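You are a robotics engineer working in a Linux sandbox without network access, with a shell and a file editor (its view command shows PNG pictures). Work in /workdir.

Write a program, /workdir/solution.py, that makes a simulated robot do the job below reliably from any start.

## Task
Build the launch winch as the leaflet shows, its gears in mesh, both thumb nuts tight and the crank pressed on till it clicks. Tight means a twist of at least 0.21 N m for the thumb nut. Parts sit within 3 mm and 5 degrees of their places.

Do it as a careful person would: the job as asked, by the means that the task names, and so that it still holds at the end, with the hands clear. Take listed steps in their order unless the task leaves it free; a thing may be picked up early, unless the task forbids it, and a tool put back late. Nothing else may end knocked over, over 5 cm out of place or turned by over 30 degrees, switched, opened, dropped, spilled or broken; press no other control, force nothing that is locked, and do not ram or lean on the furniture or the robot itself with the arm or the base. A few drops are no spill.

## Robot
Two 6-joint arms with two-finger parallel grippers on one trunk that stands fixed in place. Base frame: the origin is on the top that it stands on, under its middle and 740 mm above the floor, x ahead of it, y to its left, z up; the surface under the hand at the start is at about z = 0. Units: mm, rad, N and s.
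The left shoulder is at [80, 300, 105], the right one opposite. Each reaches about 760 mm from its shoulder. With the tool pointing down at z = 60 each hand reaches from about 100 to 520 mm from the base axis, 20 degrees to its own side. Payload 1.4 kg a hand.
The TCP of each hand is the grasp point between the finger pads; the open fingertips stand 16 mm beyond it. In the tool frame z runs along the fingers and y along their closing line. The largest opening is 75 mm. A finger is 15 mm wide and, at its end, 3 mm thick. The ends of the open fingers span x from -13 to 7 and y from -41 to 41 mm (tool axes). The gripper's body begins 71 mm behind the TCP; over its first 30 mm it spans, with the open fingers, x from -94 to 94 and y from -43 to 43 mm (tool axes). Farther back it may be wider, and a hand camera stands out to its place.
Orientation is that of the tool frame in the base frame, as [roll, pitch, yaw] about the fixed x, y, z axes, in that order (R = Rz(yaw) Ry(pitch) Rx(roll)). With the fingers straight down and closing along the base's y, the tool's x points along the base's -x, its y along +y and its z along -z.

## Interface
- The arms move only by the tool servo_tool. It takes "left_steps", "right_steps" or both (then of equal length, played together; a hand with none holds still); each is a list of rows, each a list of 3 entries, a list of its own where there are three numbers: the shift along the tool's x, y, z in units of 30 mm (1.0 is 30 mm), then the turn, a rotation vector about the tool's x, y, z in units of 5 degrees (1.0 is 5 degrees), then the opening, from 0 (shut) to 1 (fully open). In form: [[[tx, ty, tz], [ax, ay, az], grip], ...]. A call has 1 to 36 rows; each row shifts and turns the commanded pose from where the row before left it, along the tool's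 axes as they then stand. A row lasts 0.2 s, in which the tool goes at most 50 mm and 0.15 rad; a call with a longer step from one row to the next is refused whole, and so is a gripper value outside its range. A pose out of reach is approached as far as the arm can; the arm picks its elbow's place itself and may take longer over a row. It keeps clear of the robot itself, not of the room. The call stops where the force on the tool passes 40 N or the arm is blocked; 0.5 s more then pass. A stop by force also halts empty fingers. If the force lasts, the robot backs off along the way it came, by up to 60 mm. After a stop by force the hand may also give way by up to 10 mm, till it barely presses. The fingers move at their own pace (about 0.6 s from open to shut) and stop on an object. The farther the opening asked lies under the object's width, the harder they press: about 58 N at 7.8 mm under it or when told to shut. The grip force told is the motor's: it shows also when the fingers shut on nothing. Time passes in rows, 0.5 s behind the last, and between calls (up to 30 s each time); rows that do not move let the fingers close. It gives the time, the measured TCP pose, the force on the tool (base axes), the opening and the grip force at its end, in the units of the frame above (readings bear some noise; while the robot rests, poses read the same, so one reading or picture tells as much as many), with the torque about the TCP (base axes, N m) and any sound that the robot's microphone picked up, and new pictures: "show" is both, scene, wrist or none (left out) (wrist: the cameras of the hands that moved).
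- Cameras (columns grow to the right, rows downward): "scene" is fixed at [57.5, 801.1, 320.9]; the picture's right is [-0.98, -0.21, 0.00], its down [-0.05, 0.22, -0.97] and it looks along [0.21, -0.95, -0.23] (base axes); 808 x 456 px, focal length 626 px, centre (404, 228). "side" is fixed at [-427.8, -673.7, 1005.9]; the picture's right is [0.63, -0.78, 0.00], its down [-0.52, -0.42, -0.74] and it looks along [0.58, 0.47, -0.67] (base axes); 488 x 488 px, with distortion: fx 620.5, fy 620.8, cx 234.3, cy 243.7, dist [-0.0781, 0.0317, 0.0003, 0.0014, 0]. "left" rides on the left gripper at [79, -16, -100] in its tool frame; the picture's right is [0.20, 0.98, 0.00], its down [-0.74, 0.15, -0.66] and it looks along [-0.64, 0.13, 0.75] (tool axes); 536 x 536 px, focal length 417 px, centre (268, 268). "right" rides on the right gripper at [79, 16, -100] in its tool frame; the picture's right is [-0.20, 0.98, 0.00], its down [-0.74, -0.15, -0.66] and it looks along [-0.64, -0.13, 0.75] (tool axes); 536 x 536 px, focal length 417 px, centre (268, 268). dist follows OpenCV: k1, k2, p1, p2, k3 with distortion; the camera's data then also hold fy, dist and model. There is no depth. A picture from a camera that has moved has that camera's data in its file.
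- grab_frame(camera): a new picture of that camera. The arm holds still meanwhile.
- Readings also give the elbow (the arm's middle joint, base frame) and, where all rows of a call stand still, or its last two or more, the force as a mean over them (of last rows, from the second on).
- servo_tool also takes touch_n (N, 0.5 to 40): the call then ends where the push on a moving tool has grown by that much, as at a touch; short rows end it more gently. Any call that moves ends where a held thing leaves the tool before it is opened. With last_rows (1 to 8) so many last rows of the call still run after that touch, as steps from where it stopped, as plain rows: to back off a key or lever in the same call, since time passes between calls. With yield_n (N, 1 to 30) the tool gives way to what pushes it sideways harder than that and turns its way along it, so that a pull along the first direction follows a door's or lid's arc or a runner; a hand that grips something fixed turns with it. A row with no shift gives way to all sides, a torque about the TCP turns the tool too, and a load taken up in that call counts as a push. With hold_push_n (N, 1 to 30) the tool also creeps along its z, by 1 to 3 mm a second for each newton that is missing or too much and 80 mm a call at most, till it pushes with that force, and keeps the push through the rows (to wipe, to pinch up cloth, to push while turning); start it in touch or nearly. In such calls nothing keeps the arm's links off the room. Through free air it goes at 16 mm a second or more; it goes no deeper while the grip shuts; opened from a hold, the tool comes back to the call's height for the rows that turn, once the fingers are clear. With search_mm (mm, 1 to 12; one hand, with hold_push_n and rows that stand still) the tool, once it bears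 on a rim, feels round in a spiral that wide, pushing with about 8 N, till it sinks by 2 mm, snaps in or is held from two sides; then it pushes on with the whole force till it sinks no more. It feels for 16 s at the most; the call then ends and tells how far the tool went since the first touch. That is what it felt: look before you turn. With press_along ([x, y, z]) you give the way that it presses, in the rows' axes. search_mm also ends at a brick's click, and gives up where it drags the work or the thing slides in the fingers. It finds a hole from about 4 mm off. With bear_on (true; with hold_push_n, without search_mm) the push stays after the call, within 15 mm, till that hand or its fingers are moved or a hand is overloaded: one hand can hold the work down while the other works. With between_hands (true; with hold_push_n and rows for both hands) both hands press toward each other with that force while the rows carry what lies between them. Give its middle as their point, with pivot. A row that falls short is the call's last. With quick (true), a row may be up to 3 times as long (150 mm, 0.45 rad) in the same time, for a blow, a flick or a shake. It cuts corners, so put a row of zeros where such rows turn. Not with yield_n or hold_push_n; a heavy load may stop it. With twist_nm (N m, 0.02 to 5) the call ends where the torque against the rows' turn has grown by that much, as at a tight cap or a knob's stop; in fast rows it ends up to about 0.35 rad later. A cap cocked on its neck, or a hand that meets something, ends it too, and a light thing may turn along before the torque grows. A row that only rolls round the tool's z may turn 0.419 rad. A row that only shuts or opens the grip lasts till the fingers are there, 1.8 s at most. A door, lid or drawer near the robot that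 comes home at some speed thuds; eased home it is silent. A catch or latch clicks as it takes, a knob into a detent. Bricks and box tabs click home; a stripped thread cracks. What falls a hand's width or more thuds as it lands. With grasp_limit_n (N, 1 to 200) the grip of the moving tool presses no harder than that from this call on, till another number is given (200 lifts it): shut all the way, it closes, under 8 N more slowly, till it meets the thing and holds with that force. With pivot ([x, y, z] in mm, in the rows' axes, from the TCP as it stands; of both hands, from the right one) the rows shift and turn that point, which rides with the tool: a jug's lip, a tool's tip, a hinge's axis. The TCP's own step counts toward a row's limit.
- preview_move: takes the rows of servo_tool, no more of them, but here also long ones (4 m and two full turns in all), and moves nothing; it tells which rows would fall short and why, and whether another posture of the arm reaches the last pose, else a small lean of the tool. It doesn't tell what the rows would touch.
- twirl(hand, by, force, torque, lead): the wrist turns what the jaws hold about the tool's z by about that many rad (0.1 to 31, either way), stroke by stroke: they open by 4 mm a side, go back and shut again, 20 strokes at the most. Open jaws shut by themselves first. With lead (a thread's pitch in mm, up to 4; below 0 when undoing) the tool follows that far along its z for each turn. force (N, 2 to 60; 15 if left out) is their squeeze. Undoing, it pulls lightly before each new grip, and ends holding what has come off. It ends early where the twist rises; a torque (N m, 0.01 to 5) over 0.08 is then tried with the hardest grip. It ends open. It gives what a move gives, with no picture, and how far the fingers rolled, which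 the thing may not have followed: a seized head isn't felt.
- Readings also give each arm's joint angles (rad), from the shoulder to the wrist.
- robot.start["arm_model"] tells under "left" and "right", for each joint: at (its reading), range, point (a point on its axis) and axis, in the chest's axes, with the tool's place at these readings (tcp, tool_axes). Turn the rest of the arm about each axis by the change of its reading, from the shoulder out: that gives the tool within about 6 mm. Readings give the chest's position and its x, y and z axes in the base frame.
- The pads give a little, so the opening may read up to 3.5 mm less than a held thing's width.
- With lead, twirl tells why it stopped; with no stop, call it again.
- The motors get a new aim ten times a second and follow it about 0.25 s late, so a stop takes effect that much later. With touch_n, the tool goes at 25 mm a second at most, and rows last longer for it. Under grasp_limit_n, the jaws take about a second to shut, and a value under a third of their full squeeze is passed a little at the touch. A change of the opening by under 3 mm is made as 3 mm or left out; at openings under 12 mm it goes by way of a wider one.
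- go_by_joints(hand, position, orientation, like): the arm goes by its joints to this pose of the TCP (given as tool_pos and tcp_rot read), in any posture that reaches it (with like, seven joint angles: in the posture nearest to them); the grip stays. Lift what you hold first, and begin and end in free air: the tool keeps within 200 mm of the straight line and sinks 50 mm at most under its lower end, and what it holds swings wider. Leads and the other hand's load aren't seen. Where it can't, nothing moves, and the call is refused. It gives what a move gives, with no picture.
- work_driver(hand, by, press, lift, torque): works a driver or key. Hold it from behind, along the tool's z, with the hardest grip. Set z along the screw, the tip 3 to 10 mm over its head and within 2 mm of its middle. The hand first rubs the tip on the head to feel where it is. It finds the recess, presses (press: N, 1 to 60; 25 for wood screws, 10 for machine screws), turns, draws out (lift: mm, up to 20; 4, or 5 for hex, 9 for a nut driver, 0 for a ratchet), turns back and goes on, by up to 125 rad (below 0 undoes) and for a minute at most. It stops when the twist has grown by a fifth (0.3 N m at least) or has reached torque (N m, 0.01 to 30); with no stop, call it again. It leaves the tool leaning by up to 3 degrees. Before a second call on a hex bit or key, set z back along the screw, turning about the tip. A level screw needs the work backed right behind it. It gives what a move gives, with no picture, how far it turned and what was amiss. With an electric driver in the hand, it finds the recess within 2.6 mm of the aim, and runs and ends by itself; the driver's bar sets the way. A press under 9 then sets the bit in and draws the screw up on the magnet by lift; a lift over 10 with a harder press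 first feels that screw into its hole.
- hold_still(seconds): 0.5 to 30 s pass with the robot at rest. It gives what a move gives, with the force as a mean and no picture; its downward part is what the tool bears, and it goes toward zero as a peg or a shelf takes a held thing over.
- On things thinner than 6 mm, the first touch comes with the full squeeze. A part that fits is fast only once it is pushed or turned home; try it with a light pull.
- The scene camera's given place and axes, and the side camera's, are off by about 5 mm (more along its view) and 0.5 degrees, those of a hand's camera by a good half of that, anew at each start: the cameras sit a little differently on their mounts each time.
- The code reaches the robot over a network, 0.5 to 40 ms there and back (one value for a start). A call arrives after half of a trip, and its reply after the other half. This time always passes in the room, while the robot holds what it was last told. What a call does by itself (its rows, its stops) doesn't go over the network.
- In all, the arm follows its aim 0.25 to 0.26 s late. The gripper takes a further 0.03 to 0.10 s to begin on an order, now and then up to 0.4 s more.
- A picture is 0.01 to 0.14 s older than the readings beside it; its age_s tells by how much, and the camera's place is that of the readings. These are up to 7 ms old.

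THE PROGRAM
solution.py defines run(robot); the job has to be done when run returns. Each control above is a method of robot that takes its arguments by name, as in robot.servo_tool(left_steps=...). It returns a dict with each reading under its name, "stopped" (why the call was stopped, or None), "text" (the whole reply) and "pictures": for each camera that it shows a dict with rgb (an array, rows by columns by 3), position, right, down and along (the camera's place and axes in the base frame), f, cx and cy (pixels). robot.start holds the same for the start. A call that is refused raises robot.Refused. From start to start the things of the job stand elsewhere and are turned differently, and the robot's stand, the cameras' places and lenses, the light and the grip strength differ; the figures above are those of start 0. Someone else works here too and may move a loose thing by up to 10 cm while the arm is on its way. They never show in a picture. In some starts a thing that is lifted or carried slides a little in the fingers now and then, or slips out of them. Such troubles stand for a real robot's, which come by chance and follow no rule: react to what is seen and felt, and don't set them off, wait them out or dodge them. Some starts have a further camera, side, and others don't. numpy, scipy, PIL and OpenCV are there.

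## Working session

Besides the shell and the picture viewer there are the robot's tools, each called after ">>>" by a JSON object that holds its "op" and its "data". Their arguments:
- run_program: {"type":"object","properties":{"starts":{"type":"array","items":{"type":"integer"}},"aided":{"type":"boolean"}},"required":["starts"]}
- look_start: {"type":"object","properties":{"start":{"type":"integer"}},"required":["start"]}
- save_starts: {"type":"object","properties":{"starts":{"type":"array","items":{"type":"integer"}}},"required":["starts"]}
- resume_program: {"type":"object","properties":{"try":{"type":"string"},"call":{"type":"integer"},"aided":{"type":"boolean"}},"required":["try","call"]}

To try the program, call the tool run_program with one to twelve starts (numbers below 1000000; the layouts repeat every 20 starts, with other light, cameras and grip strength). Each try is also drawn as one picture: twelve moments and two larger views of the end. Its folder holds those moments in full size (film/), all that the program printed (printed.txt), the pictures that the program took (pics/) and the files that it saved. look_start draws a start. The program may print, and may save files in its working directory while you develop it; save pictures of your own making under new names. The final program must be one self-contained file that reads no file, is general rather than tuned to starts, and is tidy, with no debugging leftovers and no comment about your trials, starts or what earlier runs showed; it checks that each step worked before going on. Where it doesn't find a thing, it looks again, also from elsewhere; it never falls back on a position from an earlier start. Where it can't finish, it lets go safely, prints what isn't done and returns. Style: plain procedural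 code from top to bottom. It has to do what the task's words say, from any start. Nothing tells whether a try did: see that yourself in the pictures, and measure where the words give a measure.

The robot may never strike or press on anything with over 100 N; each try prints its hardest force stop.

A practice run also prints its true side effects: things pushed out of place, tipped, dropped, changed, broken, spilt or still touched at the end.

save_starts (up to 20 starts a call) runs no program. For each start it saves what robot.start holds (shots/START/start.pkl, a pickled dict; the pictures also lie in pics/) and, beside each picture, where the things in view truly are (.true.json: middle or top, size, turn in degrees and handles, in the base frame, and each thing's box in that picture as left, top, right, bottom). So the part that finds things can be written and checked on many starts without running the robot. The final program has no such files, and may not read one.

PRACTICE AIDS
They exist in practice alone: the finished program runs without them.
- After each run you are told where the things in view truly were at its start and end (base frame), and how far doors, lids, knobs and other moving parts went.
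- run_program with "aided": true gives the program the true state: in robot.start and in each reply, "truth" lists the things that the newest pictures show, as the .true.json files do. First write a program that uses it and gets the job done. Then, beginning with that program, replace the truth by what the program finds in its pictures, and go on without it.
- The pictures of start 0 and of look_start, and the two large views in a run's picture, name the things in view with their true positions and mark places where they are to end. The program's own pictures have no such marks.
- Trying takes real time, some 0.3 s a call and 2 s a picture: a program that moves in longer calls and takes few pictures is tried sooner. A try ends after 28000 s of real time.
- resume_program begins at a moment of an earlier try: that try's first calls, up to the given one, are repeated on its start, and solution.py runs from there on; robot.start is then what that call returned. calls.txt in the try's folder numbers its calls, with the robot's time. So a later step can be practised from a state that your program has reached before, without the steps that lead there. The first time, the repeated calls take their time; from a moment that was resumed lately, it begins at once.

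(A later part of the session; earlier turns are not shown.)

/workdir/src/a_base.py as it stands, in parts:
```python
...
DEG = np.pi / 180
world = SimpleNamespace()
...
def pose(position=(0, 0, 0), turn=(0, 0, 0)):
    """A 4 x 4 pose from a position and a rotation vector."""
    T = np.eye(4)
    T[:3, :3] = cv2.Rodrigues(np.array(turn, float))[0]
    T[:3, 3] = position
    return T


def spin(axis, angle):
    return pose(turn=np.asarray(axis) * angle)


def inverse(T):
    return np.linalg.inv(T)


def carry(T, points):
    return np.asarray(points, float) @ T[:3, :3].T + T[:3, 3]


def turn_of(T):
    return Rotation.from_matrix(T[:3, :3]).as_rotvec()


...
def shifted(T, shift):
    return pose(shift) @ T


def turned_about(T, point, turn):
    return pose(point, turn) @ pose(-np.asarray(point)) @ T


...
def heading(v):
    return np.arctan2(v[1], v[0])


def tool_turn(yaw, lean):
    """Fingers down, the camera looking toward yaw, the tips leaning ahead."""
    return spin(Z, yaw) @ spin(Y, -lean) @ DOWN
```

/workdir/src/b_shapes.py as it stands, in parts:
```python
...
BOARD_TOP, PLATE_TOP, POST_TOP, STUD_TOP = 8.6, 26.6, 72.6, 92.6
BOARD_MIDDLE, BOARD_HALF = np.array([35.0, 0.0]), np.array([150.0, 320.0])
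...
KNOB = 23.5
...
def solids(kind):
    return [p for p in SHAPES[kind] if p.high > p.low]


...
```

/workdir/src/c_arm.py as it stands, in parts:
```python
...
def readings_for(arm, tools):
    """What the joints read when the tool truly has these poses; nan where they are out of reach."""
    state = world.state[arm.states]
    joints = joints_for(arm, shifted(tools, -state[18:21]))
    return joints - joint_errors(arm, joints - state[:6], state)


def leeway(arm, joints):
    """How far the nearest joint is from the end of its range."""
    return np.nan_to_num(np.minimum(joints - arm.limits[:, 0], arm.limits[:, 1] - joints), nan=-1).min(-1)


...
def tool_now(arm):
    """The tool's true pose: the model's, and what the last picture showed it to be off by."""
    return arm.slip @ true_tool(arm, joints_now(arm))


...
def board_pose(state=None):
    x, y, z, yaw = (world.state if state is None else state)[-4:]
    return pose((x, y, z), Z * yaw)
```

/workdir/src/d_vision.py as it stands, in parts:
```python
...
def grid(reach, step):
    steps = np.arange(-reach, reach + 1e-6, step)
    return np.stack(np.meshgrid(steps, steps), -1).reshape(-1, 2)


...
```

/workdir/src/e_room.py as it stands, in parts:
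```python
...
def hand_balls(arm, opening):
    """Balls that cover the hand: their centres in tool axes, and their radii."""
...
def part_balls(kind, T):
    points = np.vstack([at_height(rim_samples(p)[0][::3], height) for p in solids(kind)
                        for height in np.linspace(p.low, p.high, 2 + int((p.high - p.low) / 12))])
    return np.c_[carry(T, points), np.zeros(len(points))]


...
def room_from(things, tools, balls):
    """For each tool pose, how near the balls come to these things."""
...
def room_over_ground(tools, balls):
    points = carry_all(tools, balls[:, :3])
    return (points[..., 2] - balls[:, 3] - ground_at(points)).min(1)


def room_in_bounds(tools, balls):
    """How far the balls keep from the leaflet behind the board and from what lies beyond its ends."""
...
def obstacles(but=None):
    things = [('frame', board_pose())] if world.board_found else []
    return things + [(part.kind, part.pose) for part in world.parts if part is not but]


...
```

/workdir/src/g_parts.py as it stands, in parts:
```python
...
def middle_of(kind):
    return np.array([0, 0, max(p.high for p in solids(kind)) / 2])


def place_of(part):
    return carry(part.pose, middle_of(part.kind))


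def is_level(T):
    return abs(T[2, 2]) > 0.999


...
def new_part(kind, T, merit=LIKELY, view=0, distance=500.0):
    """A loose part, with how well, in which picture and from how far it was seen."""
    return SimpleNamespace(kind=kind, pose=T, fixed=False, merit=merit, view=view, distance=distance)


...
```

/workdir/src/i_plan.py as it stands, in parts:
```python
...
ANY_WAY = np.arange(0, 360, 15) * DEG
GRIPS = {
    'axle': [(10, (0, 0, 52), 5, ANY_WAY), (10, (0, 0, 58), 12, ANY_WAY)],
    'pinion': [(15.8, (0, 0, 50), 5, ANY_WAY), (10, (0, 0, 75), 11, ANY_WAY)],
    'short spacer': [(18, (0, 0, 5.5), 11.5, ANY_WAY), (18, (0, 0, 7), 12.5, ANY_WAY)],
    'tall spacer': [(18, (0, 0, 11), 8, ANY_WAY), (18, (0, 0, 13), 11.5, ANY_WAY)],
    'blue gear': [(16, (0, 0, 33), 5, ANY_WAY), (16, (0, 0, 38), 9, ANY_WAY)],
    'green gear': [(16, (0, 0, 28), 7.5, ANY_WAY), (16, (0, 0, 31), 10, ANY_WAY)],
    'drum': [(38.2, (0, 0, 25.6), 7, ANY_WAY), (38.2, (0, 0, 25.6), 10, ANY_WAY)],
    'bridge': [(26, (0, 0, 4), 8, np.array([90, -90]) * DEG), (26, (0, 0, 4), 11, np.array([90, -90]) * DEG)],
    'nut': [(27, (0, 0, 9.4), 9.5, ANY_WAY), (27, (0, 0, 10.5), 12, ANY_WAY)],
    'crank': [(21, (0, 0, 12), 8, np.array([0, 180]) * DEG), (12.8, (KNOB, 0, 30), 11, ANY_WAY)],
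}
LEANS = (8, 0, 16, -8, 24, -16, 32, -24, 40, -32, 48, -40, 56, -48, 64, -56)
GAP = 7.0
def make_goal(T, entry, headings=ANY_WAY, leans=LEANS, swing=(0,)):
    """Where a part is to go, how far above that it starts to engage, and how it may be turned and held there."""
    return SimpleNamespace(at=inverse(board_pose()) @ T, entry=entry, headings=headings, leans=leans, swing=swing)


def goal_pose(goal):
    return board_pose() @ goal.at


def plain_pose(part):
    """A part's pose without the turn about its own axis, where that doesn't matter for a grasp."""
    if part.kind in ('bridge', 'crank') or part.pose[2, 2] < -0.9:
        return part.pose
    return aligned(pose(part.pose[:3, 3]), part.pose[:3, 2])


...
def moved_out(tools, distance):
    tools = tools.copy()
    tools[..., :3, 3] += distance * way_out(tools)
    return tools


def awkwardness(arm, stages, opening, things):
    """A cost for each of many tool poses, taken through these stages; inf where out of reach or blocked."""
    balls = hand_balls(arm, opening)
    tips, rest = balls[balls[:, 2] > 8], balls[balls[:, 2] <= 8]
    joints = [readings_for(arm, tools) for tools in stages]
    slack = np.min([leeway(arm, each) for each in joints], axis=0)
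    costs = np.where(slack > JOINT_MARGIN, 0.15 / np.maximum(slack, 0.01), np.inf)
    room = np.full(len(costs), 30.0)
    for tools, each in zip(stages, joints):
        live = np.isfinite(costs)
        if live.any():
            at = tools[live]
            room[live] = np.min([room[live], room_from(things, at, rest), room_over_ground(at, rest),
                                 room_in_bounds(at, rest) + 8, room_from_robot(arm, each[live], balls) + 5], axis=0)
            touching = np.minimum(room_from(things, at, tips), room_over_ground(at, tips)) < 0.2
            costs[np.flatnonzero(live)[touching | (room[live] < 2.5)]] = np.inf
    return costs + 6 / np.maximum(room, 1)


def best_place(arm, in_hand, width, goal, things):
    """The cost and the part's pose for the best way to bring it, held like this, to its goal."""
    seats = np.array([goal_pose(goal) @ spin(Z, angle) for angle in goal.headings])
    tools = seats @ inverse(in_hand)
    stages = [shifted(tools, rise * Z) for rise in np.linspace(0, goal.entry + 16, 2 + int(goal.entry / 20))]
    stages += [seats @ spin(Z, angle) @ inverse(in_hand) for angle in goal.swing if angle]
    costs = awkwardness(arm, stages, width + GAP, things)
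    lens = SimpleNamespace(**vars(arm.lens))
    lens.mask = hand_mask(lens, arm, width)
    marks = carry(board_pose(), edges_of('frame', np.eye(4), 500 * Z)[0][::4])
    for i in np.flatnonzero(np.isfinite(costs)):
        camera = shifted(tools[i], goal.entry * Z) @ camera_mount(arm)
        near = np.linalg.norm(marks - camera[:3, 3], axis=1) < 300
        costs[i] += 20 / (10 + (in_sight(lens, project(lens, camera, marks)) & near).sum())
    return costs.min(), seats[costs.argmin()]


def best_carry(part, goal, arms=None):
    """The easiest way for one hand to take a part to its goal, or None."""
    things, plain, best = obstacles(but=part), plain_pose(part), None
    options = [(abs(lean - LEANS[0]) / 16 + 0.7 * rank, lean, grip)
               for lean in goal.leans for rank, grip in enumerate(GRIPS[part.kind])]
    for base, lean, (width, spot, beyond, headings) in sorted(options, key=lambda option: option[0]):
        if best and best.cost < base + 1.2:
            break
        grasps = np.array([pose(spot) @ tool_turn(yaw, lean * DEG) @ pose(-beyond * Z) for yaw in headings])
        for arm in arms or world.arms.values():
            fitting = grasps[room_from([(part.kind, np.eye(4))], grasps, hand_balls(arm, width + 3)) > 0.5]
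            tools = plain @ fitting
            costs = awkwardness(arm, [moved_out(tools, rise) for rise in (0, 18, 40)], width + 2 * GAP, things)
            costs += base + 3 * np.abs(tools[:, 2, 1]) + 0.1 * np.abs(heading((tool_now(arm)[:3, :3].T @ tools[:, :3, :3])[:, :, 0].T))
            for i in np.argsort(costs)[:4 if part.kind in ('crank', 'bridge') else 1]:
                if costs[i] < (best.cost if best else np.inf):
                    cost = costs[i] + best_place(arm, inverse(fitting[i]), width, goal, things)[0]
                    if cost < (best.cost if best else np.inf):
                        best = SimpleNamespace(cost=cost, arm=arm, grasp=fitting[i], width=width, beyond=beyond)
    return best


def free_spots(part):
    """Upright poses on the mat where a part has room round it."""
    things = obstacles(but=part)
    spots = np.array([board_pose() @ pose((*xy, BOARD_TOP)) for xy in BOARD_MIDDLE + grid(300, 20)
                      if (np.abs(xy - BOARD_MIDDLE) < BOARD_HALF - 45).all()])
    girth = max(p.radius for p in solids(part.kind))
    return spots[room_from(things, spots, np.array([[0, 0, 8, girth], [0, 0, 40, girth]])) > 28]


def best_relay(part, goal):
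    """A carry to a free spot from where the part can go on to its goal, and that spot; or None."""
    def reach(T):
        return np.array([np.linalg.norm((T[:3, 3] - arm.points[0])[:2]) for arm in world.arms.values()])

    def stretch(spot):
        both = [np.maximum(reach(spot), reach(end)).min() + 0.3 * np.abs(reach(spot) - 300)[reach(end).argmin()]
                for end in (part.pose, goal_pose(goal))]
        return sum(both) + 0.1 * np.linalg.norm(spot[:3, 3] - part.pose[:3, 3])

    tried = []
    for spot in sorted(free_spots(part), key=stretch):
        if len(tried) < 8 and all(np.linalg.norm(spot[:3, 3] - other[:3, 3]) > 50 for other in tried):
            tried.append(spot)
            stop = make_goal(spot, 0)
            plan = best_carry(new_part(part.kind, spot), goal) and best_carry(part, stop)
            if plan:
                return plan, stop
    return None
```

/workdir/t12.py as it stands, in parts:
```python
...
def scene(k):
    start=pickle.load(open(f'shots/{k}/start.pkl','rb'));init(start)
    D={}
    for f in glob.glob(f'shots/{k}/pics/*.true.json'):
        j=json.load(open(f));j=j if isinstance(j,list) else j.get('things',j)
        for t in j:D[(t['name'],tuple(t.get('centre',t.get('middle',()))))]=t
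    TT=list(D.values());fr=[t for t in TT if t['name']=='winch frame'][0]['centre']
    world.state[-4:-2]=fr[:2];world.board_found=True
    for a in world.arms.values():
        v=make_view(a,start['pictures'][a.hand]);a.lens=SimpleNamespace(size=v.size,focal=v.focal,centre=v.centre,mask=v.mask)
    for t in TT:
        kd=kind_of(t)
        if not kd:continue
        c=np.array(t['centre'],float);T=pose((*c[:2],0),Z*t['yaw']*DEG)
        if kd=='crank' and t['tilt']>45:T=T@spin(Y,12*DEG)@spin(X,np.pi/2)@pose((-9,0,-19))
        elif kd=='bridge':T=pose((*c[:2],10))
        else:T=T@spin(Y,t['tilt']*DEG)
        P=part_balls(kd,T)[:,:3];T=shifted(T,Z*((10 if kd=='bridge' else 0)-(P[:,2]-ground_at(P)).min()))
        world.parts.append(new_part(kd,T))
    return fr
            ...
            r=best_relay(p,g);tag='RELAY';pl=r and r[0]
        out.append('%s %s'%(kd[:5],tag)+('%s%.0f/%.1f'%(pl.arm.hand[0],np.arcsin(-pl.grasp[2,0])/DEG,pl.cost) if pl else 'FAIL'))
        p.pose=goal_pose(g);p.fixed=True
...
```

```bash
cd /workdir && export OMP_NUM_THREADS=1 && cat > /tmp/a.py <<'E'
import sys;sys.path.insert(0,'/workdir')
from t12 import *
for k in (0,1):
    scene(k);B=board_pose()
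    part=[p for p in world.parts if p.kind=='crank'][0]
    world.parts=[part,new_part('bridge',B@pose((0,0,72.6))),new_part('nut',B@pose((0,105,80.6))),new_part('nut',B@pose((0,-105,80.6))),new_part('pinion',B@pose((0,57,11.6)))]
    print(part.pose)
    g=make_goal(B@pose((0,57,83)),13);things=obstacles(but=part)
    for width,spot,beyond in((12.8,(KNOB,0,30),11),(12.8,(KNOB,0,33),12),(10.2,(20,0,15),11),(21,(0,0,9),9)):
      for lean in (-72,-64,-56,-48,-40,-32,32,40,48,56,64,72):
        grasps=np.array([pose(spot)@tool_turn(yaw,lean*DEG)@pose(-beyond*Z) for yaw in ANY_WAY])
        o=[]
        for arm in world.arms.values():
            ok=room_from([(part.kind,np.eye(4))],grasps,hand_balls(arm,width+3))>.5
            if not ok.any():continue
            c=awkwardness(arm,[moved_out(part.pose@grasps[ok],r) for r in(0,18,40)],width+14,things)
            i=c.argmin()
            o.append('%s pick %.1f (%d) place %.1f'%(arm.hand[0],c[i],ANY_WAY[ok][i]/DEG,best_place(arm,inverse(grasps[ok][i]),width,g,things)[0]))
        if width==12.8 and beyond==11 or any('pick inf' not in x for x in o):print(k,width,beyond,lean,o)
E
python3 /tmp/a.py
```

```text
[[ -0.89  -0.19  -0.42 446.01]
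 [ -0.41  -0.09   0.91 105.5 ]
 [ -0.21   0.98   0.    19.88]
 [  0.     0.     0.     1.  ]]
0 12.8 11 -72 ['r pick inf (0) place 1.3', 'l pick inf (0) place 1.3']
0 12.8 11 -64 ['r pick inf (0) place 1.0', 'l pick inf (0) place 0.9']
0 12.8 11 -56 ['r pick inf (0) place 0.9', 'l pick inf (0) place 0.9']
0 12.8 11 -48 ['r pick inf (0) place 0.9', 'l pick inf (0) place 0.9']
0 12.8 11 -40 ['r pick inf (0) place 1.0', 'l pick inf (0) place 1.0']
0 12.8 11 -32 ['r pick inf (0) place 1.0', 'l pick inf (0) place 1.1']
0 12.8 11 32 ['r pick inf (0) place 0.9', 'l pick inf (0) place 0.8']
0 12.8 11 40 ['r pick inf (0) place 0.9', 'l pick inf (0) place 0.7']
0 12.8 11 48 ['r pick inf (0) place 1.0', 'l pick inf (0) place 0.8']
0 12.8 11 56 ['r pick inf (0) place 1.3', 'l pick inf (0) place 0.8']
0 12.8 11 64 ['r pick inf (0) place 1.5', 'l pick inf (0) place 0.9']
0 12.8 11 72 ['r pick inf (0) place 1.7', 'l pick inf (0) place 1.2']
[[ -0.5   -0.11   0.86 451.25]
 [  0.84   0.18   0.52 -35.33]
 [ -0.21   0.98   0.    19.88]
 [  0.     0.     0.     1.  ]]
1 12.8 11 -72 ['r pick inf (0) place 1.1', 'l pick inf (0) place 1.0']
1 12.8 11 -64 ['r pick inf (0) place 0.9', 'l pick inf (0) place 0.9']
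1 12.8 11 -56 ['r pick inf (0) place 0.9', 'l pick inf (0) place 0.9']
1 12.8 11 -48 ['r pick inf (0) place 0.8', 'l pick inf (0) place 0.9']
1 12.8 11 -40 ['r pick inf (0) place 0.8', 'l pick inf (0) place 0.9']
1 12.8 11 -32 ['r pick inf (0) place 0.9', 'l pick inf (0) place 0.9']
1 12.8 11 32 ['r pick inf (0) place 0.9', 'l pick inf (0) place 0.8']
1 12.8 11 40 ['r pick inf (0) place 0.9', 'l pick inf (0) place 0.8']
1 12.8 11 48 ['r pick inf (0) place 1.0', 'l pick inf (0) place 0.7']
1 12.8 11 56 ['r pick inf (0) place 1.4', 'l pick inf (0) place 0.8']
1 12.8 11 64 ['r pick inf (0) place 1.6', 'l pick inf (0) place 0.9']
1 12.8 11 72 ['r pick inf (0) place 1.9', 'l pick inf (0) place 1.1']
```

```bash
cd /workdir && export OMP_NUM_THREADS=1 && python3 - <<'E'
s=open('src/i_plan.py').read()
old=s[s.index("GRIPS = {"):s.index("LEANS = ")]
s=s.replace(old,'''GRIPS = {
    'axle': [(10, (0, 0, 52), 5, ANY_WAY), (10, (0, 0, 60), 11, ANY_WAY)],
    'pinion': [(15.8, (0, 0, 50), 5, ANY_WAY), (10, (0, 0, 75), 11, ANY_WAY)],
    'short spacer': [(18, (0, 0, 5.5), 11.5, ANY_WAY)],
    'tall spacer': [(18, (0, 0, 11), 8, ANY_WAY)],
    'blue gear': [(16, (0, 0, 33), 5, ANY_WAY), (16, (0, 0, 38), 9, ANY_WAY)],
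    'green gear': [(16, (0, 0, 28), 7.5, ANY_WAY), (16, (0, 0, 31), 10, ANY_WAY)],
    'drum': [(38.2, (0, 0, 25.6), 7, ANY_WAY), (38.2, (0, 0, 25.6), 10, ANY_WAY)],
    'bridge': [(26, (0, 0, 4), 8, np.array([90, -90]) * DEG), (26, (0, 0, 4), 11, np.array([90, -90]) * DEG)],
    'nut': [(27, (0, 0, 9.4), 9.5, ANY_WAY)],
    'crank': [(21, (0, 0, 12), 8, np.array([0, 180]) * DEG), (12.8, (KNOB, 0, 30), 11, ANY_WAY)],
}
''')
old=s[s.index("        grasps = np.array([pose(spot)"):s.index("def free_spots")]
s=s.replace(old,'''        tools = plain @ np.array([pose(spot) @ tool_turn(yaw, lean * DEG) @ pose(-beyond * Z) for yaw in headings])
        for arm in arms or world.arms.values():
            lack = np.maximum(1.2 - room_over_ground(tools, hand_balls(arm, width + 2 * GAP)[:24]), 0)
            picks = moved_out(tools, lack[:, None])
            fitting = (lack < 3.5) & (room_from([(part.kind, plain)], picks, hand_balls(arm, width + 3)) > 0.5)
            if not fitting.any():
                continue
            picks, lack = picks[fitting], lack[fitting]
            costs = awkwardness(arm, [moved_out(picks, rise) for rise in (0, 18, 40)], width + 2 * GAP, things)
            costs += base + lack / 4 + 3 * np.abs(picks[:, 2, 1]) + 0.2 * (1 - picks[:, :3, 0] @ tool_now(arm)[:3, 0])
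            for i in np.argsort(costs)[:3 if part.kind in ('crank', 'bridge') else 1]:
                if costs[i] < (best.cost if best else np.inf):
                    cost = costs[i] + best_place(arm, inverse(picks[i]) @ plain, width, goal, things)[0]
                    if cost < (best.cost if best else np.inf):
                        best = SimpleNamespace(cost=cost, arm=arm, grasp=inverse(plain) @ picks[i], width=width)
    return best


''')
open('src/i_plan.py','w').write(s)
s=open('t12.py').read()
s=s.replace("fr=[t for t in TT if t['name']=='winch frame'][0]['centre']","fr=([t['centre'] for t in TT if t['name']=='winch frame']+[np.array(t['centre'])-(35,0,0) for t in TT if t['name']=='winch board']+[{10:(235,-60,0),17:(235,-160,0),19:(235,-110,0)}.get(k)])[0]")
open('t12.py','w').write(s)
E
(python3 t12.py 0 1 2 3 4 5 6 7 8 9 > /tmp/o1 2>&1 &  python3 t12.py 10 11 12 13 14 15 16 17 18 19 > /tmp/o2 2>&1; wait; cat /tmp/o1 /tmp/o2 | sed 's/ | /|/g; s/axle /a/g' | cut -c1-630)
```

```text
0 [285.0, -60.0] 2s al8/1.8|al16/2.3|al16/2.5|pinio l8/1.8|short r8/2.5|tall ?|blue  r8/2.3|green l16/2.7|drum r8/1.7|bridg r8/2.5|nut l-0/3.2|nut r-0/2.9|crank l-48/8.4
1 [285.0, -160.0] 6s ar8/1.8|ar8/2.1|ar8/2.0|pinio r8/2.2|short r8/2.6|tall  r8/2.4|blue  r8/2.2|green r24/3.0|drum r8/1.8|bridg r8/2.3|nut r-0/3.3|nut r-0/2.7|crank RELAYFAIL
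2 [285.0, -160.0] 3s ar8/1.8|ar8/2.1|ar8/2.1|pinio r8/1.8|short r8/2.6|tall  r8/2.4|blue  r8/2.2|green l32/3.5|drum r8/1.8|bridg r8/2.3|nut r-0/4.4|nut r-0/2.7|crank l-48/7.6
3 [285.0, -160.0] 7s ar8/1.8|ar8/2.1|ar8/2.0|pinio r16/2.2|short r8/2.6|tall  r8/2.4|blue  r8/2.2|green r24/3.0|drum r8/1.8|bridg r8/2.3|nut r-0/3.2|nut r-0/2.7|crank RELAYFAIL
4 [285.0, -60.0] 7s al8/1.8|al16/2.3|al16/2.4|pinio r24/2.5|short r8/2.5|tall  r8/2.4|blue  r8/2.3|green l16/2.7|drum r8/1.7|bridg r8/2.5|nut l-0/3.8|nut r-0/2.8|crank RELAYFAIL
5 [285.0, -60.0] 3s al8/1.8|al16/2.3|al16/2.4|pinio l8/1.8|short r8/2.5|tall  r8/2.4|blue  r8/2.3|green l16/2.7|drum r8/1.7|bridg r8/2.5|nut l-0/3.8|nut r-0/3.0|crank r-48/7.6
6 [285.0, 140.0] 6s al8/1.8|al8/2.0|al8/1.6|pinio l8/1.7|short l8/2.7|tall  l8/2.6|blue  r24/3.2|green l8/2.2|drum l8/2.0|bridg l8/2.3|nut l-0/2.8|nut RELAYr40/4.9|crank RELAYFAIL
7 [285.0, -260.0] 6s ar8/1.7|ar8/1.9|ar8/1.6|pinio r8/1.7|short r8/2.7|tall  r8/2.6|blue  r16/2.6|green r16/2.7|drum r8/2.0|bridg r8/2.5|nut r-0/3.1|nut r-0/2.8|crank RELAYFAIL
8 [285.0, -160.0] 3s ar8/1.8|ar8/2.1|ar8/2.0|pinio l16/2.1|short r8/2.6|tall  r8/2.4|blue  r8/2.2|green r24/3.0|drum r8/1.9|bridg r8/2.3|nut r-0/3.0|nut r0/3.1|crank r-48/7.3
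9 [285.0, -160.0] 2s ar8/1.8|ar8/2.1|ar8/2.0|pinio r8/2.0|short r8/2.7|tall  r8/2.4|blue  r8/2.2|green?|drum r8/1.7|bridg r8/2.3|nut r-0/3.2|nut r-0/2.7|crank r-48/7.3
10 [235. -60.] 7s al8/1.7|al8/2.1|al16/2.3|pinio l8/1.9|short r8/2.7|tall  r8/2.5|blue  r8/2.2|green l16/2.6|drum r8/1.6|bridg r8/2.3|nut l-0/3.3|nut r0/3.0|crank RELAYFAIL
11 [285.0, -10.0] 2s al8/1.7|al8/2.0|al16/2.2|pinio l8/1.8|short r8/2.6|tall  r8/2.3|blue  r16/2.9|green l16/2.6|drum r8/1.7|bridg r16/2.7|nut l-0/3.0|nut r-0/2.8|crank l-48/7.5
12 [285.0, -60.0] 7s al8/1.8|al16/2.3|al16/2.5|pinio l8/1.9|short r8/2.6|tall  r8/2.3|blue  r8/2.4|green l16/2.7|drum r8/1.7|bridg r8/2.5|nut RELAYl16/2.7|nut r-0/2.7|crank RELAYFAIL
13 [285.0, -160.0] 7s ar8/1.8|ar8/2.1|ar8/2.0|pinio r8/1.9|short r8/2.6|tall  r8/2.4|blue  r8/2.5|green r16/2.6|drum r8/1.7|bridg r8/2.4|nut r-0/3.3|nut r-0/2.7|crank RELAYFAIL
14 [285.0, -160.0] 6s ar8/1.8|ar8/2.1|ar8/2.0|pinio r16/2.2|short r8/2.7|tall  r8/2.4|blue  r8/2.2|green r24/3.0|drum r8/1.8|bridg r8/2.3|nut r-0/3.2|nut r-0/2.7|crank RELAYFAIL
15 [285.0, -60.0] 3s al8/1.8|al16/2.3|al16/2.4|pinio l8/1.8|short r8/2.6|tall  r8/2.3|blue  r8/2.3|green l16/2.7|drum r8/1.7|bridg r8/2.5|nut l-0/3.1|nut r-0/2.8|crank l8/2.5
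16 [285.0, -10.0] 6s al8/1.7|al8/2.0|al16/2.2|pinio l8/1.7|short r8/2.6|tall  r8/2.3|blue  r8/2.6|green l16/2.6|drum r8/1.7|bridg r16/2.7|nut l-0/3.1|nut r-0/2.8|crank RELAYFAIL
17 [ 235. -160.] 3s ar8/1.8|ar8/2.1|ar8/1.9|pinio r8/1.9|short r8/2.7|tall  r8/2.4|blue  r8/2.2|green r16/2.7|drum r8/1.8|bridg r8/2.3|nut r-0/3.0|nut r-0/3.0|crank l-40/7.2
18 [285.0, -10.0] 7s al8/1.7|al8/2.0|al16/2.2|pinio r24/2.6|short r8/2.6|tall  r8/2.3|blue  r8/2.6|green l16/2.6|drum r8/1.8|bridg r16/2.7|nut l-0/2.9|nut r-0/3.3|crank RELAYFAIL
19 [235.0, -110.0] 3s ar8/2.0|ar16/2.3|ar16/2.2|pinio l8/1.9|short r8/2.9|tall  r8/2.5|blue  r8/2.3|green l24/3.0|drum r8/1.7|bridg r8/2.3|nut r-0/3.6|nut r-0/2.7|crank l-48/7.4
```

```bash
cd /workdir && export OMP_NUM_THREADS=1 && sed -i 's/^LEANS = .*/LEANS = (8, *range(-72, 1, 8), *range(16, 97, 8))/' src/i_plan.py && cat > /tmp/a.py <<'E'
import sys;sys.path.insert(0,'/workdir')
from t12 import *
for k in range(20):
    scene(k);B=board_pose()
    part=[p for p in world.parts if p.kind=='crank'][0]
    world.parts=[part,new_part('bridge',B@pose((0,0,72.6))),new_part('nut',B@pose((0,105,80.6))),new_part('nut',B@pose((0,-105,80.6))),new_part('pinion',B@pose((0,57,11.6))),new_part('drum',B@pose((0,-63,44.6))),new_part('blue gear',B@pose((0,17,26.6)))]
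    o=[]
    for roll in(0,1):
      if roll: part.pose=turned_about(part.pose,place_of(part),part.pose[:3,0]*np.pi)
      for lean in LEANS:
        g=make_goal(B@pose((0,57,83)),13,leans=(lean,));p=best_carry(part,g)
        if p:o.append('%s%d/%.1f'%(p.arm.hand[0],lean,p.cost))
      o.append('||')
    print(k,part.pose[:2,3].round(),*o)
E
python3 /tmp/a.py
```

```text
0 [430. 141.] l-72/9.8 l-64/9.3 l-56/8.8 l-48/8.4 || r72/9.7 l80/10.2 ||
1 [485. -15.] || r-72/8.7 l-56/8.6 l56/7.5 l64/7.8 l72/8.7 l80/9.7 ||
2 [346.  26.] l-72/10.4 l-64/8.8 l-56/8.1 l-48/7.6 r80/10.7 || ||
3 [238.   5.] l72/10.0 l80/10.8 || l64/7.9 l72/8.6 ||
4 [475. 131.] || l-72/8.8 l-64/8.1 l-56/7.6 l-48/7.2 ||
5 [418.  89.] r-64/10.0 r-56/8.4 r-48/7.6 l80/10.2 || l-72/9.0 l-64/8.4 l-56/7.9 l-48/7.6 l72/9.3 l80/10.2 ||
6 [456. 317.] l80/11.2 || ||
7 [474. -57.] l72/8.6 l80/9.1 || r-72/8.9 r-64/8.4 r-56/7.9 r-48/7.4 ||
8 [443. -77.] r-64/9.4 r-56/8.1 r-48/7.3 r72/10.1 r80/10.5 || ||
9 [416.  22.] l-72/10.2 l-64/8.6 l-56/7.9 r-48/7.3 r56/8.7 r64/9.4 r72/10.4 || ||
10 [280.  59.] || l-64/8.8 l-56/9.0 l56/7.4 l64/7.3 l72/7.7 l80/8.1 ||
11 [368. 170.] l-72/8.8 l-64/8.0 l-56/7.5 l-48/7.5 || r72/9.3 r80/9.9 ||
12 [352.  85.] l-72/9.1 || l-72/9.2 l-64/8.6 l-56/8.3 l-48/8.3 l56/7.3 l64/7.3 l72/7.7 l80/8.3 ||
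13 [ 346. -209.] || r72/9.7 r80/10.0 ||
14 [424. -72.] || ||
15 [420. 132.] l8/2.5 l-48/6.3 l-40/5.7 l-32/5.2 l-24/4.7 l-16/4.4 l-8/4.2 l0/3.7 l16/2.5 l24/2.9 l32/3.4 l40/3.9 l48/4.5 || ||
16 [483.  22.] || r-72/8.9 l-64/8.3 l64/8.0 l72/8.6 l80/10.0 ||
17 [335.  61.] l-72/8.9 l-64/8.3 l-56/7.8 l-48/7.4 l-40/7.2 l56/7.4 l64/7.6 l72/8.3 l80/9.1 || r-72/9.4 ||
18 [475. -72.] || r-72/8.9 ||
19 [326.  77.] l-72/9.0 l-64/8.2 l-56/7.6 l-48/7.4 r72/9.5 r80/9.9 || r-72/9.9 r-64/9.3 r-56/9.0 r-48/9.4 r56/8.4 r64/8.6 r72/9.1 r80/9.6 ||
```

```bash
cd /workdir && export OMP_NUM_THREADS=1 && python3 - <<'E'
s=open('src/i_plan.py').read()
s=s.replace("seats = np.array([goal_pose(goal) @ spin(Z, angle) for angle in goal.headings])","seats = np.array([turned_about(goal_pose(goal), goal_pose(goal)[:3, 3], angle * Z) for angle in goal.headings])")
s=s.replace('''    costs = awkwardness(arm, stages, width + GAP, things)
''','''    costs = awkwardness(arm, stages, width + GAP, things)
''')
s=s.replace('''    return costs + 6 / np.maximum(room, 1)
''','''    lean = np.arctan2(-stages[0][:, 2, 0], -stages[0][:, 2, 2])
    return costs + 6 / np.maximum(room, 1) + np.abs(lean - BEST_LEAN) / (32 * DEG) + 3 * np.abs(stages[0][:, 2, 1])
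''')
s=s.replace("LEANS = (8, *range(-72, 1, 8), *range(16, 97, 8))","LEANS, BEST_LEAN = range(-80, 97, 8), 8 * DEG")
s=s.replace('''    options = [(abs(lean - LEANS[0]) / 16 + 0.7 * rank, lean, grip)
               for lean in goal.leans for rank, grip in enumerate(GRIPS[part.kind])]
    for base, lean, (width, spot, beyond, headings) in sorted(options, key=lambda option: option[0]):
        if best and best.cost < base + 1.2:
            break
''','''    options = [(abs(lean * DEG - BEST_LEAN) / (16 * DEG) * is_level(plain) + 0.7 * rank, rank, lean, grip)
               for lean in goal.leans for rank, grip in enumerate(GRIPS[part.kind])]
    for least, rank, lean, (width, spot, beyond, headings) in sorted(options, key=lambda option: option[0]):
        if best and best.cost < least + 1.2:
            break
''')
s=s.replace("costs += base + lack / 4 + 3 * np.abs(picks[:, 2, 1]) + 0.2","costs += 0.7 * rank + lack / 4 + 0.2")
s=s.replace("fitting = (lack < 3.5) & (room_from([(part.kind, plain)], picks, hand_balls(arm, width + 3)) > 0.5)\n","fitting = (lack < 3.5) & (picks[:, 2, 2] < -0.5)\n            fitting[fitting] = room_from([(part.kind, plain)], picks[fitting], hand_balls(arm, width + 3)) > 0.5\n")
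old=s[s.index("def free_spots"):]
s=s.replace(old,'''def free_spots(part):
    """Spots on the mat where a part has room round it."""
    spots = np.array([board_pose() @ pose((*xy, BOARD_TOP)) for xy in BOARD_MIDDLE + grid(300, 20)
                      if (np.abs(xy - BOARD_MIDDLE) < BOARD_HALF - 45).all()])
    girth = max(p.radius for p in solids(part.kind)) if part.pose[2, 2] > 0.5 else 30
    return spots[room_from(obstacles(but=part), spots, np.array([[0, 0, 8, girth], [0, 0, 40, girth]])) > 22, :3, 3]


def resting(kind, turn, spot):
    """A part in this orientation with its middle over a spot that it rests on."""
    T = pose(-carry(turn, middle_of(kind))) @ turn
    return shifted(T, spot - part_balls(kind, T)[:, 2].min() * Z)


def best_relay(part, goal):
    """A carry to a free spot from where the part can go on to its goal, and that spot's goal; or None."""
    def reach(point):
        return np.array([np.linalg.norm((point - arm.points[0])[:2]) for arm in world.arms.values()])

    def stretch(spot):
        ends = place_of(part), goal_pose(goal)[:3, 3]
        return sum(np.maximum(reach(spot), reach(end)).min() + 0.3 * abs(reach(spot)[reach(end).argmin()] - 320)
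                   for end in ends) + 0.1 * np.linalg.norm(spot - ends[0])

    lying = pose(turn=turn_of(plain_pose(part)))
    foot = list(world.arms.values())[reach(goal_pose(goal)[:3, 3]).argmin()].points[0]
    tried, relays = [], []
    for spot in sorted(free_spots(part), key=stretch):
        if len(tried) == 8 or relays and len(tried) > 1:
            break
        if any(np.linalg.norm(spot - other) < 55 for other in tried):
            continue
        tried.append(spot)
        stops = [make_goal(pose(spot), 0)] if part.kind not in ('axle', 'crank', 'bridge') else []
        for way in (0, np.pi) if lying[2, 2] < 0.5 else ():
            turn = spin(Z, heading(spot - foot) + way - heading(lying[:3, 2])) @ lying
            stops.append(make_goal(resting(part.kind, turn, spot), 0, headings=(0,)))
        for stop in stops:
            second = best_carry(new_part(part.kind, goal_pose(stop)), goal, but=part)
            first = second and best_carry(part, stop)
            if first:
                relays.append((first.cost + 2 * second.cost, first, stop))
    return min(relays, key=lambda relay: relay[0])[1:] if relays else None
''')
s=s.replace('''def best_carry(part, goal, arms=None):''','''def best_carry(part, goal, arms=None, but=None):''').replace("things, plain, best = obstacles(but=part), plain_pose(part), None","things, plain, best = obstacles(but or part), plain_pose(part), None")
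open('src/i_plan.py','w').write(s)
s=open('t12.py').read()
s=s.replace("np.arcsin(-pl.grasp[2,0])/DEG","np.arctan2(-pl.grasp[2,0],-pl.grasp[2,2])/DEG").replace("out.append('%s %s'%","if tag or kd=='crank' or not pl or pl.cost>4:out.append('%s %s'%")
open('t12.py','w').write(s)
E
(python3 t12.py 0 1 2 3 4 5 6 7 8 9 > /tmp/o1 2>&1 &  python3 t12.py 10 11 12 13 14 15 16 17 18 19 > /tmp/o2 2>&1; wait; cat /tmp/o1 /tmp/o2 | sed 's/ | /|/g; s/axle /a/g' | cut -c1-630)
```

```text
0 [285.0, -60.0] 3s tall ?|crank l-64/7.6
1 [285.0, -160.0] 10s crank RELAYFAIL
2 [285.0, -160.0] 4s nut r-0/4.4|crank l-48/6.9
3 [285.0, -160.0] 3s crank l72/8.8
4 [285.0, -60.0] 10s crank RELAYFAIL
5 [285.0, -60.0] 3s crank r-48/6.9
6 [285.0, 140.0] 5s nut RELAYr48/4.4|crank l80/9.5
7 [285.0, -260.0] 3s crank l80/7.4
8 [285.0, -160.0] 4s crank r-48/6.6
9 [285.0, -160.0] 3s green?|crank r-48/6.6
10 [235. -60.] 3s crank l-80/9.5
11 [285.0, -10.0] 4s crank l-64/6.3
12 [285.0, -60.0] 4s nut RELAYl16/2.8|crank l-72/6.9
13 [285.0, -160.0] 9s crank RELAYFAIL
14 [285.0, -160.0] 5s crank RELAYr-80/6.6
15 [285.0, -60.0] 4s crank l8/2.5
16 [285.0, -10.0] 5s crank RELAYl96/6.0
17 [ 235. -160.] 4s crank l-64/6.6
18 [285.0, -10.0] 10s crank RELAYFAIL
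19 [235.0, -110.0] 5s crank l-56/6.5
```

```bash
cd /workdir && export OMP_NUM_THREADS=1 && cat > /tmp/a.py <<'E'
import sys;sys.path.insert(0,'/workdir')
from t12 import *
for k in (1,4,13,18):
    scene(k);B=board_pose()
    part=[p for p in world.parts if p.kind=='crank'][0]
    world.parts=[part,new_part('bridge',B@pose((0,0,72.6))),new_part('nut',B@pose((0,105,80.6))),new_part('nut',B@pose((0,-105,80.6))),new_part('pinion',B@pose((0,57,11.6))),new_part('drum',B@pose((0,-63,44.6))),new_part('blue gear',B@pose((0,17,26.6)))]
    print(k,carry(inverse(B),part.pose[:3,3]),part.pose[:3,2],part.pose[:3,0])
    width,spot,beyond=12.8,(KNOB,0,30),11
    for lean in range(-120,121,16):
        tools=part.pose@np.array([pose(spot)@tool_turn(yaw,lean*DEG)@pose(-beyond*Z) for yaw in ANY_WAY])
        for arm in world.arms.values():
            lack=np.maximum(1.2-room_over_ground(tools,hand_balls(arm,width+14)[:24]),0);picks=moved_out(tools,lack[:,None])
            ok=(lack<3.5)&(picks[:,2,2]<-.5)&(np.abs(picks[:,2,1])<.15)
            if not ok.any():continue
            P=picks[ok][:1];j=readings_for(arm,P);b=hand_balls(arm,27)
            if leeway(arm,j)[0]>0:print('  ',lean,arm.hand[0],'self %.1f lee %.2f things %.1f gr %.1f bounds %.1f'%(room_from([('crank',part.pose)],P,hand_balls(arm,width+3))[0],leeway(arm,j)[0],room_from(obstacles(part),P,b)[0],room_over_ground(P,b[24:])[0],room_in_bounds(P,b)[0]))
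E
python3 /tmp/a.py
```

```text
1 [166.25 124.67  19.88] [0.86 0.52 0.  ] [-0.5   0.84 -0.21]
   -120 l self -2.2 lee 0.33 things 13.2 gr 4.7 bounds 10.4
   -104 l self -1.6 lee 0.24 things 29.0 gr 7.9 bounds 9.3
   104 r self 1.5 lee 0.42 things 30.0 gr 9.8 bounds 0.9
   120 r self 1.0 lee 0.99 things 11.4 gr 8.7 bounds 11.3
   120 l self 1.0 lee 0.29 things 30.0 gr 8.7 bounds 11.3
4 [150.85 191.53  19.88] [ 1.   -0.02  0.  ] [ 0.02  0.98 -0.21]
   88 l self 1.5 lee 0.14 things 30.0 gr 10.3 bounds -22.7
   104 l self 1.5 lee 0.62 things 30.0 gr 9.8 bounds 11.6
   120 l self 1.1 lee 1.05 things 30.0 gr 8.9 bounds 17.1
13 [ 94.86 -68.88  19.88] [-0.87  0.5   0.  ] [-0.49 -0.85 -0.21]
   -120 r self -2.2 lee 0.08 things 4.1 gr 4.8 bounds 28.7
   -104 r self -1.6 lee 0.33 things 7.0 gr 7.9 bounds 54.0
   -88 r self -0.6 lee 0.57 things 6.4 gr 10.2 bounds 82.7
   -72 r self 1.5 lee 0.78 things -1.1 gr 9.7 bounds 113.6
   -56 r self 1.6 lee 0.73 things -5.4 gr 8.6 bounds 116.7
   -56 l self 1.6 lee 0.50 things -5.4 gr 8.6 bounds 116.7
   -40 r self 1.5 lee 0.55 things -13.3 gr -4.1 bounds 118.0
   -40 l self 1.5 lee 1.08 things -13.3 gr -3.2 bounds 118.0
   40 r self 1.5 lee 0.14 things -22.3 gr -14.3 bounds 117.4
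   56 r self 1.6 lee 0.07 things -15.5 gr 4.0 bounds 115.9
18 [151.76 -55.37  19.88] [ 0.98 -0.17  0.  ] [ 0.17  0.96 -0.21]
   104 r self 1.5 lee 0.51 things 30.0 gr 9.8 bounds 5.7
   120 r self 1.1 lee 0.89 things 10.1 gr 8.9 bounds 11.9
   120 l self 1.1 lee 0.71 things 2.4 gr 8.9 bounds 11.9
```

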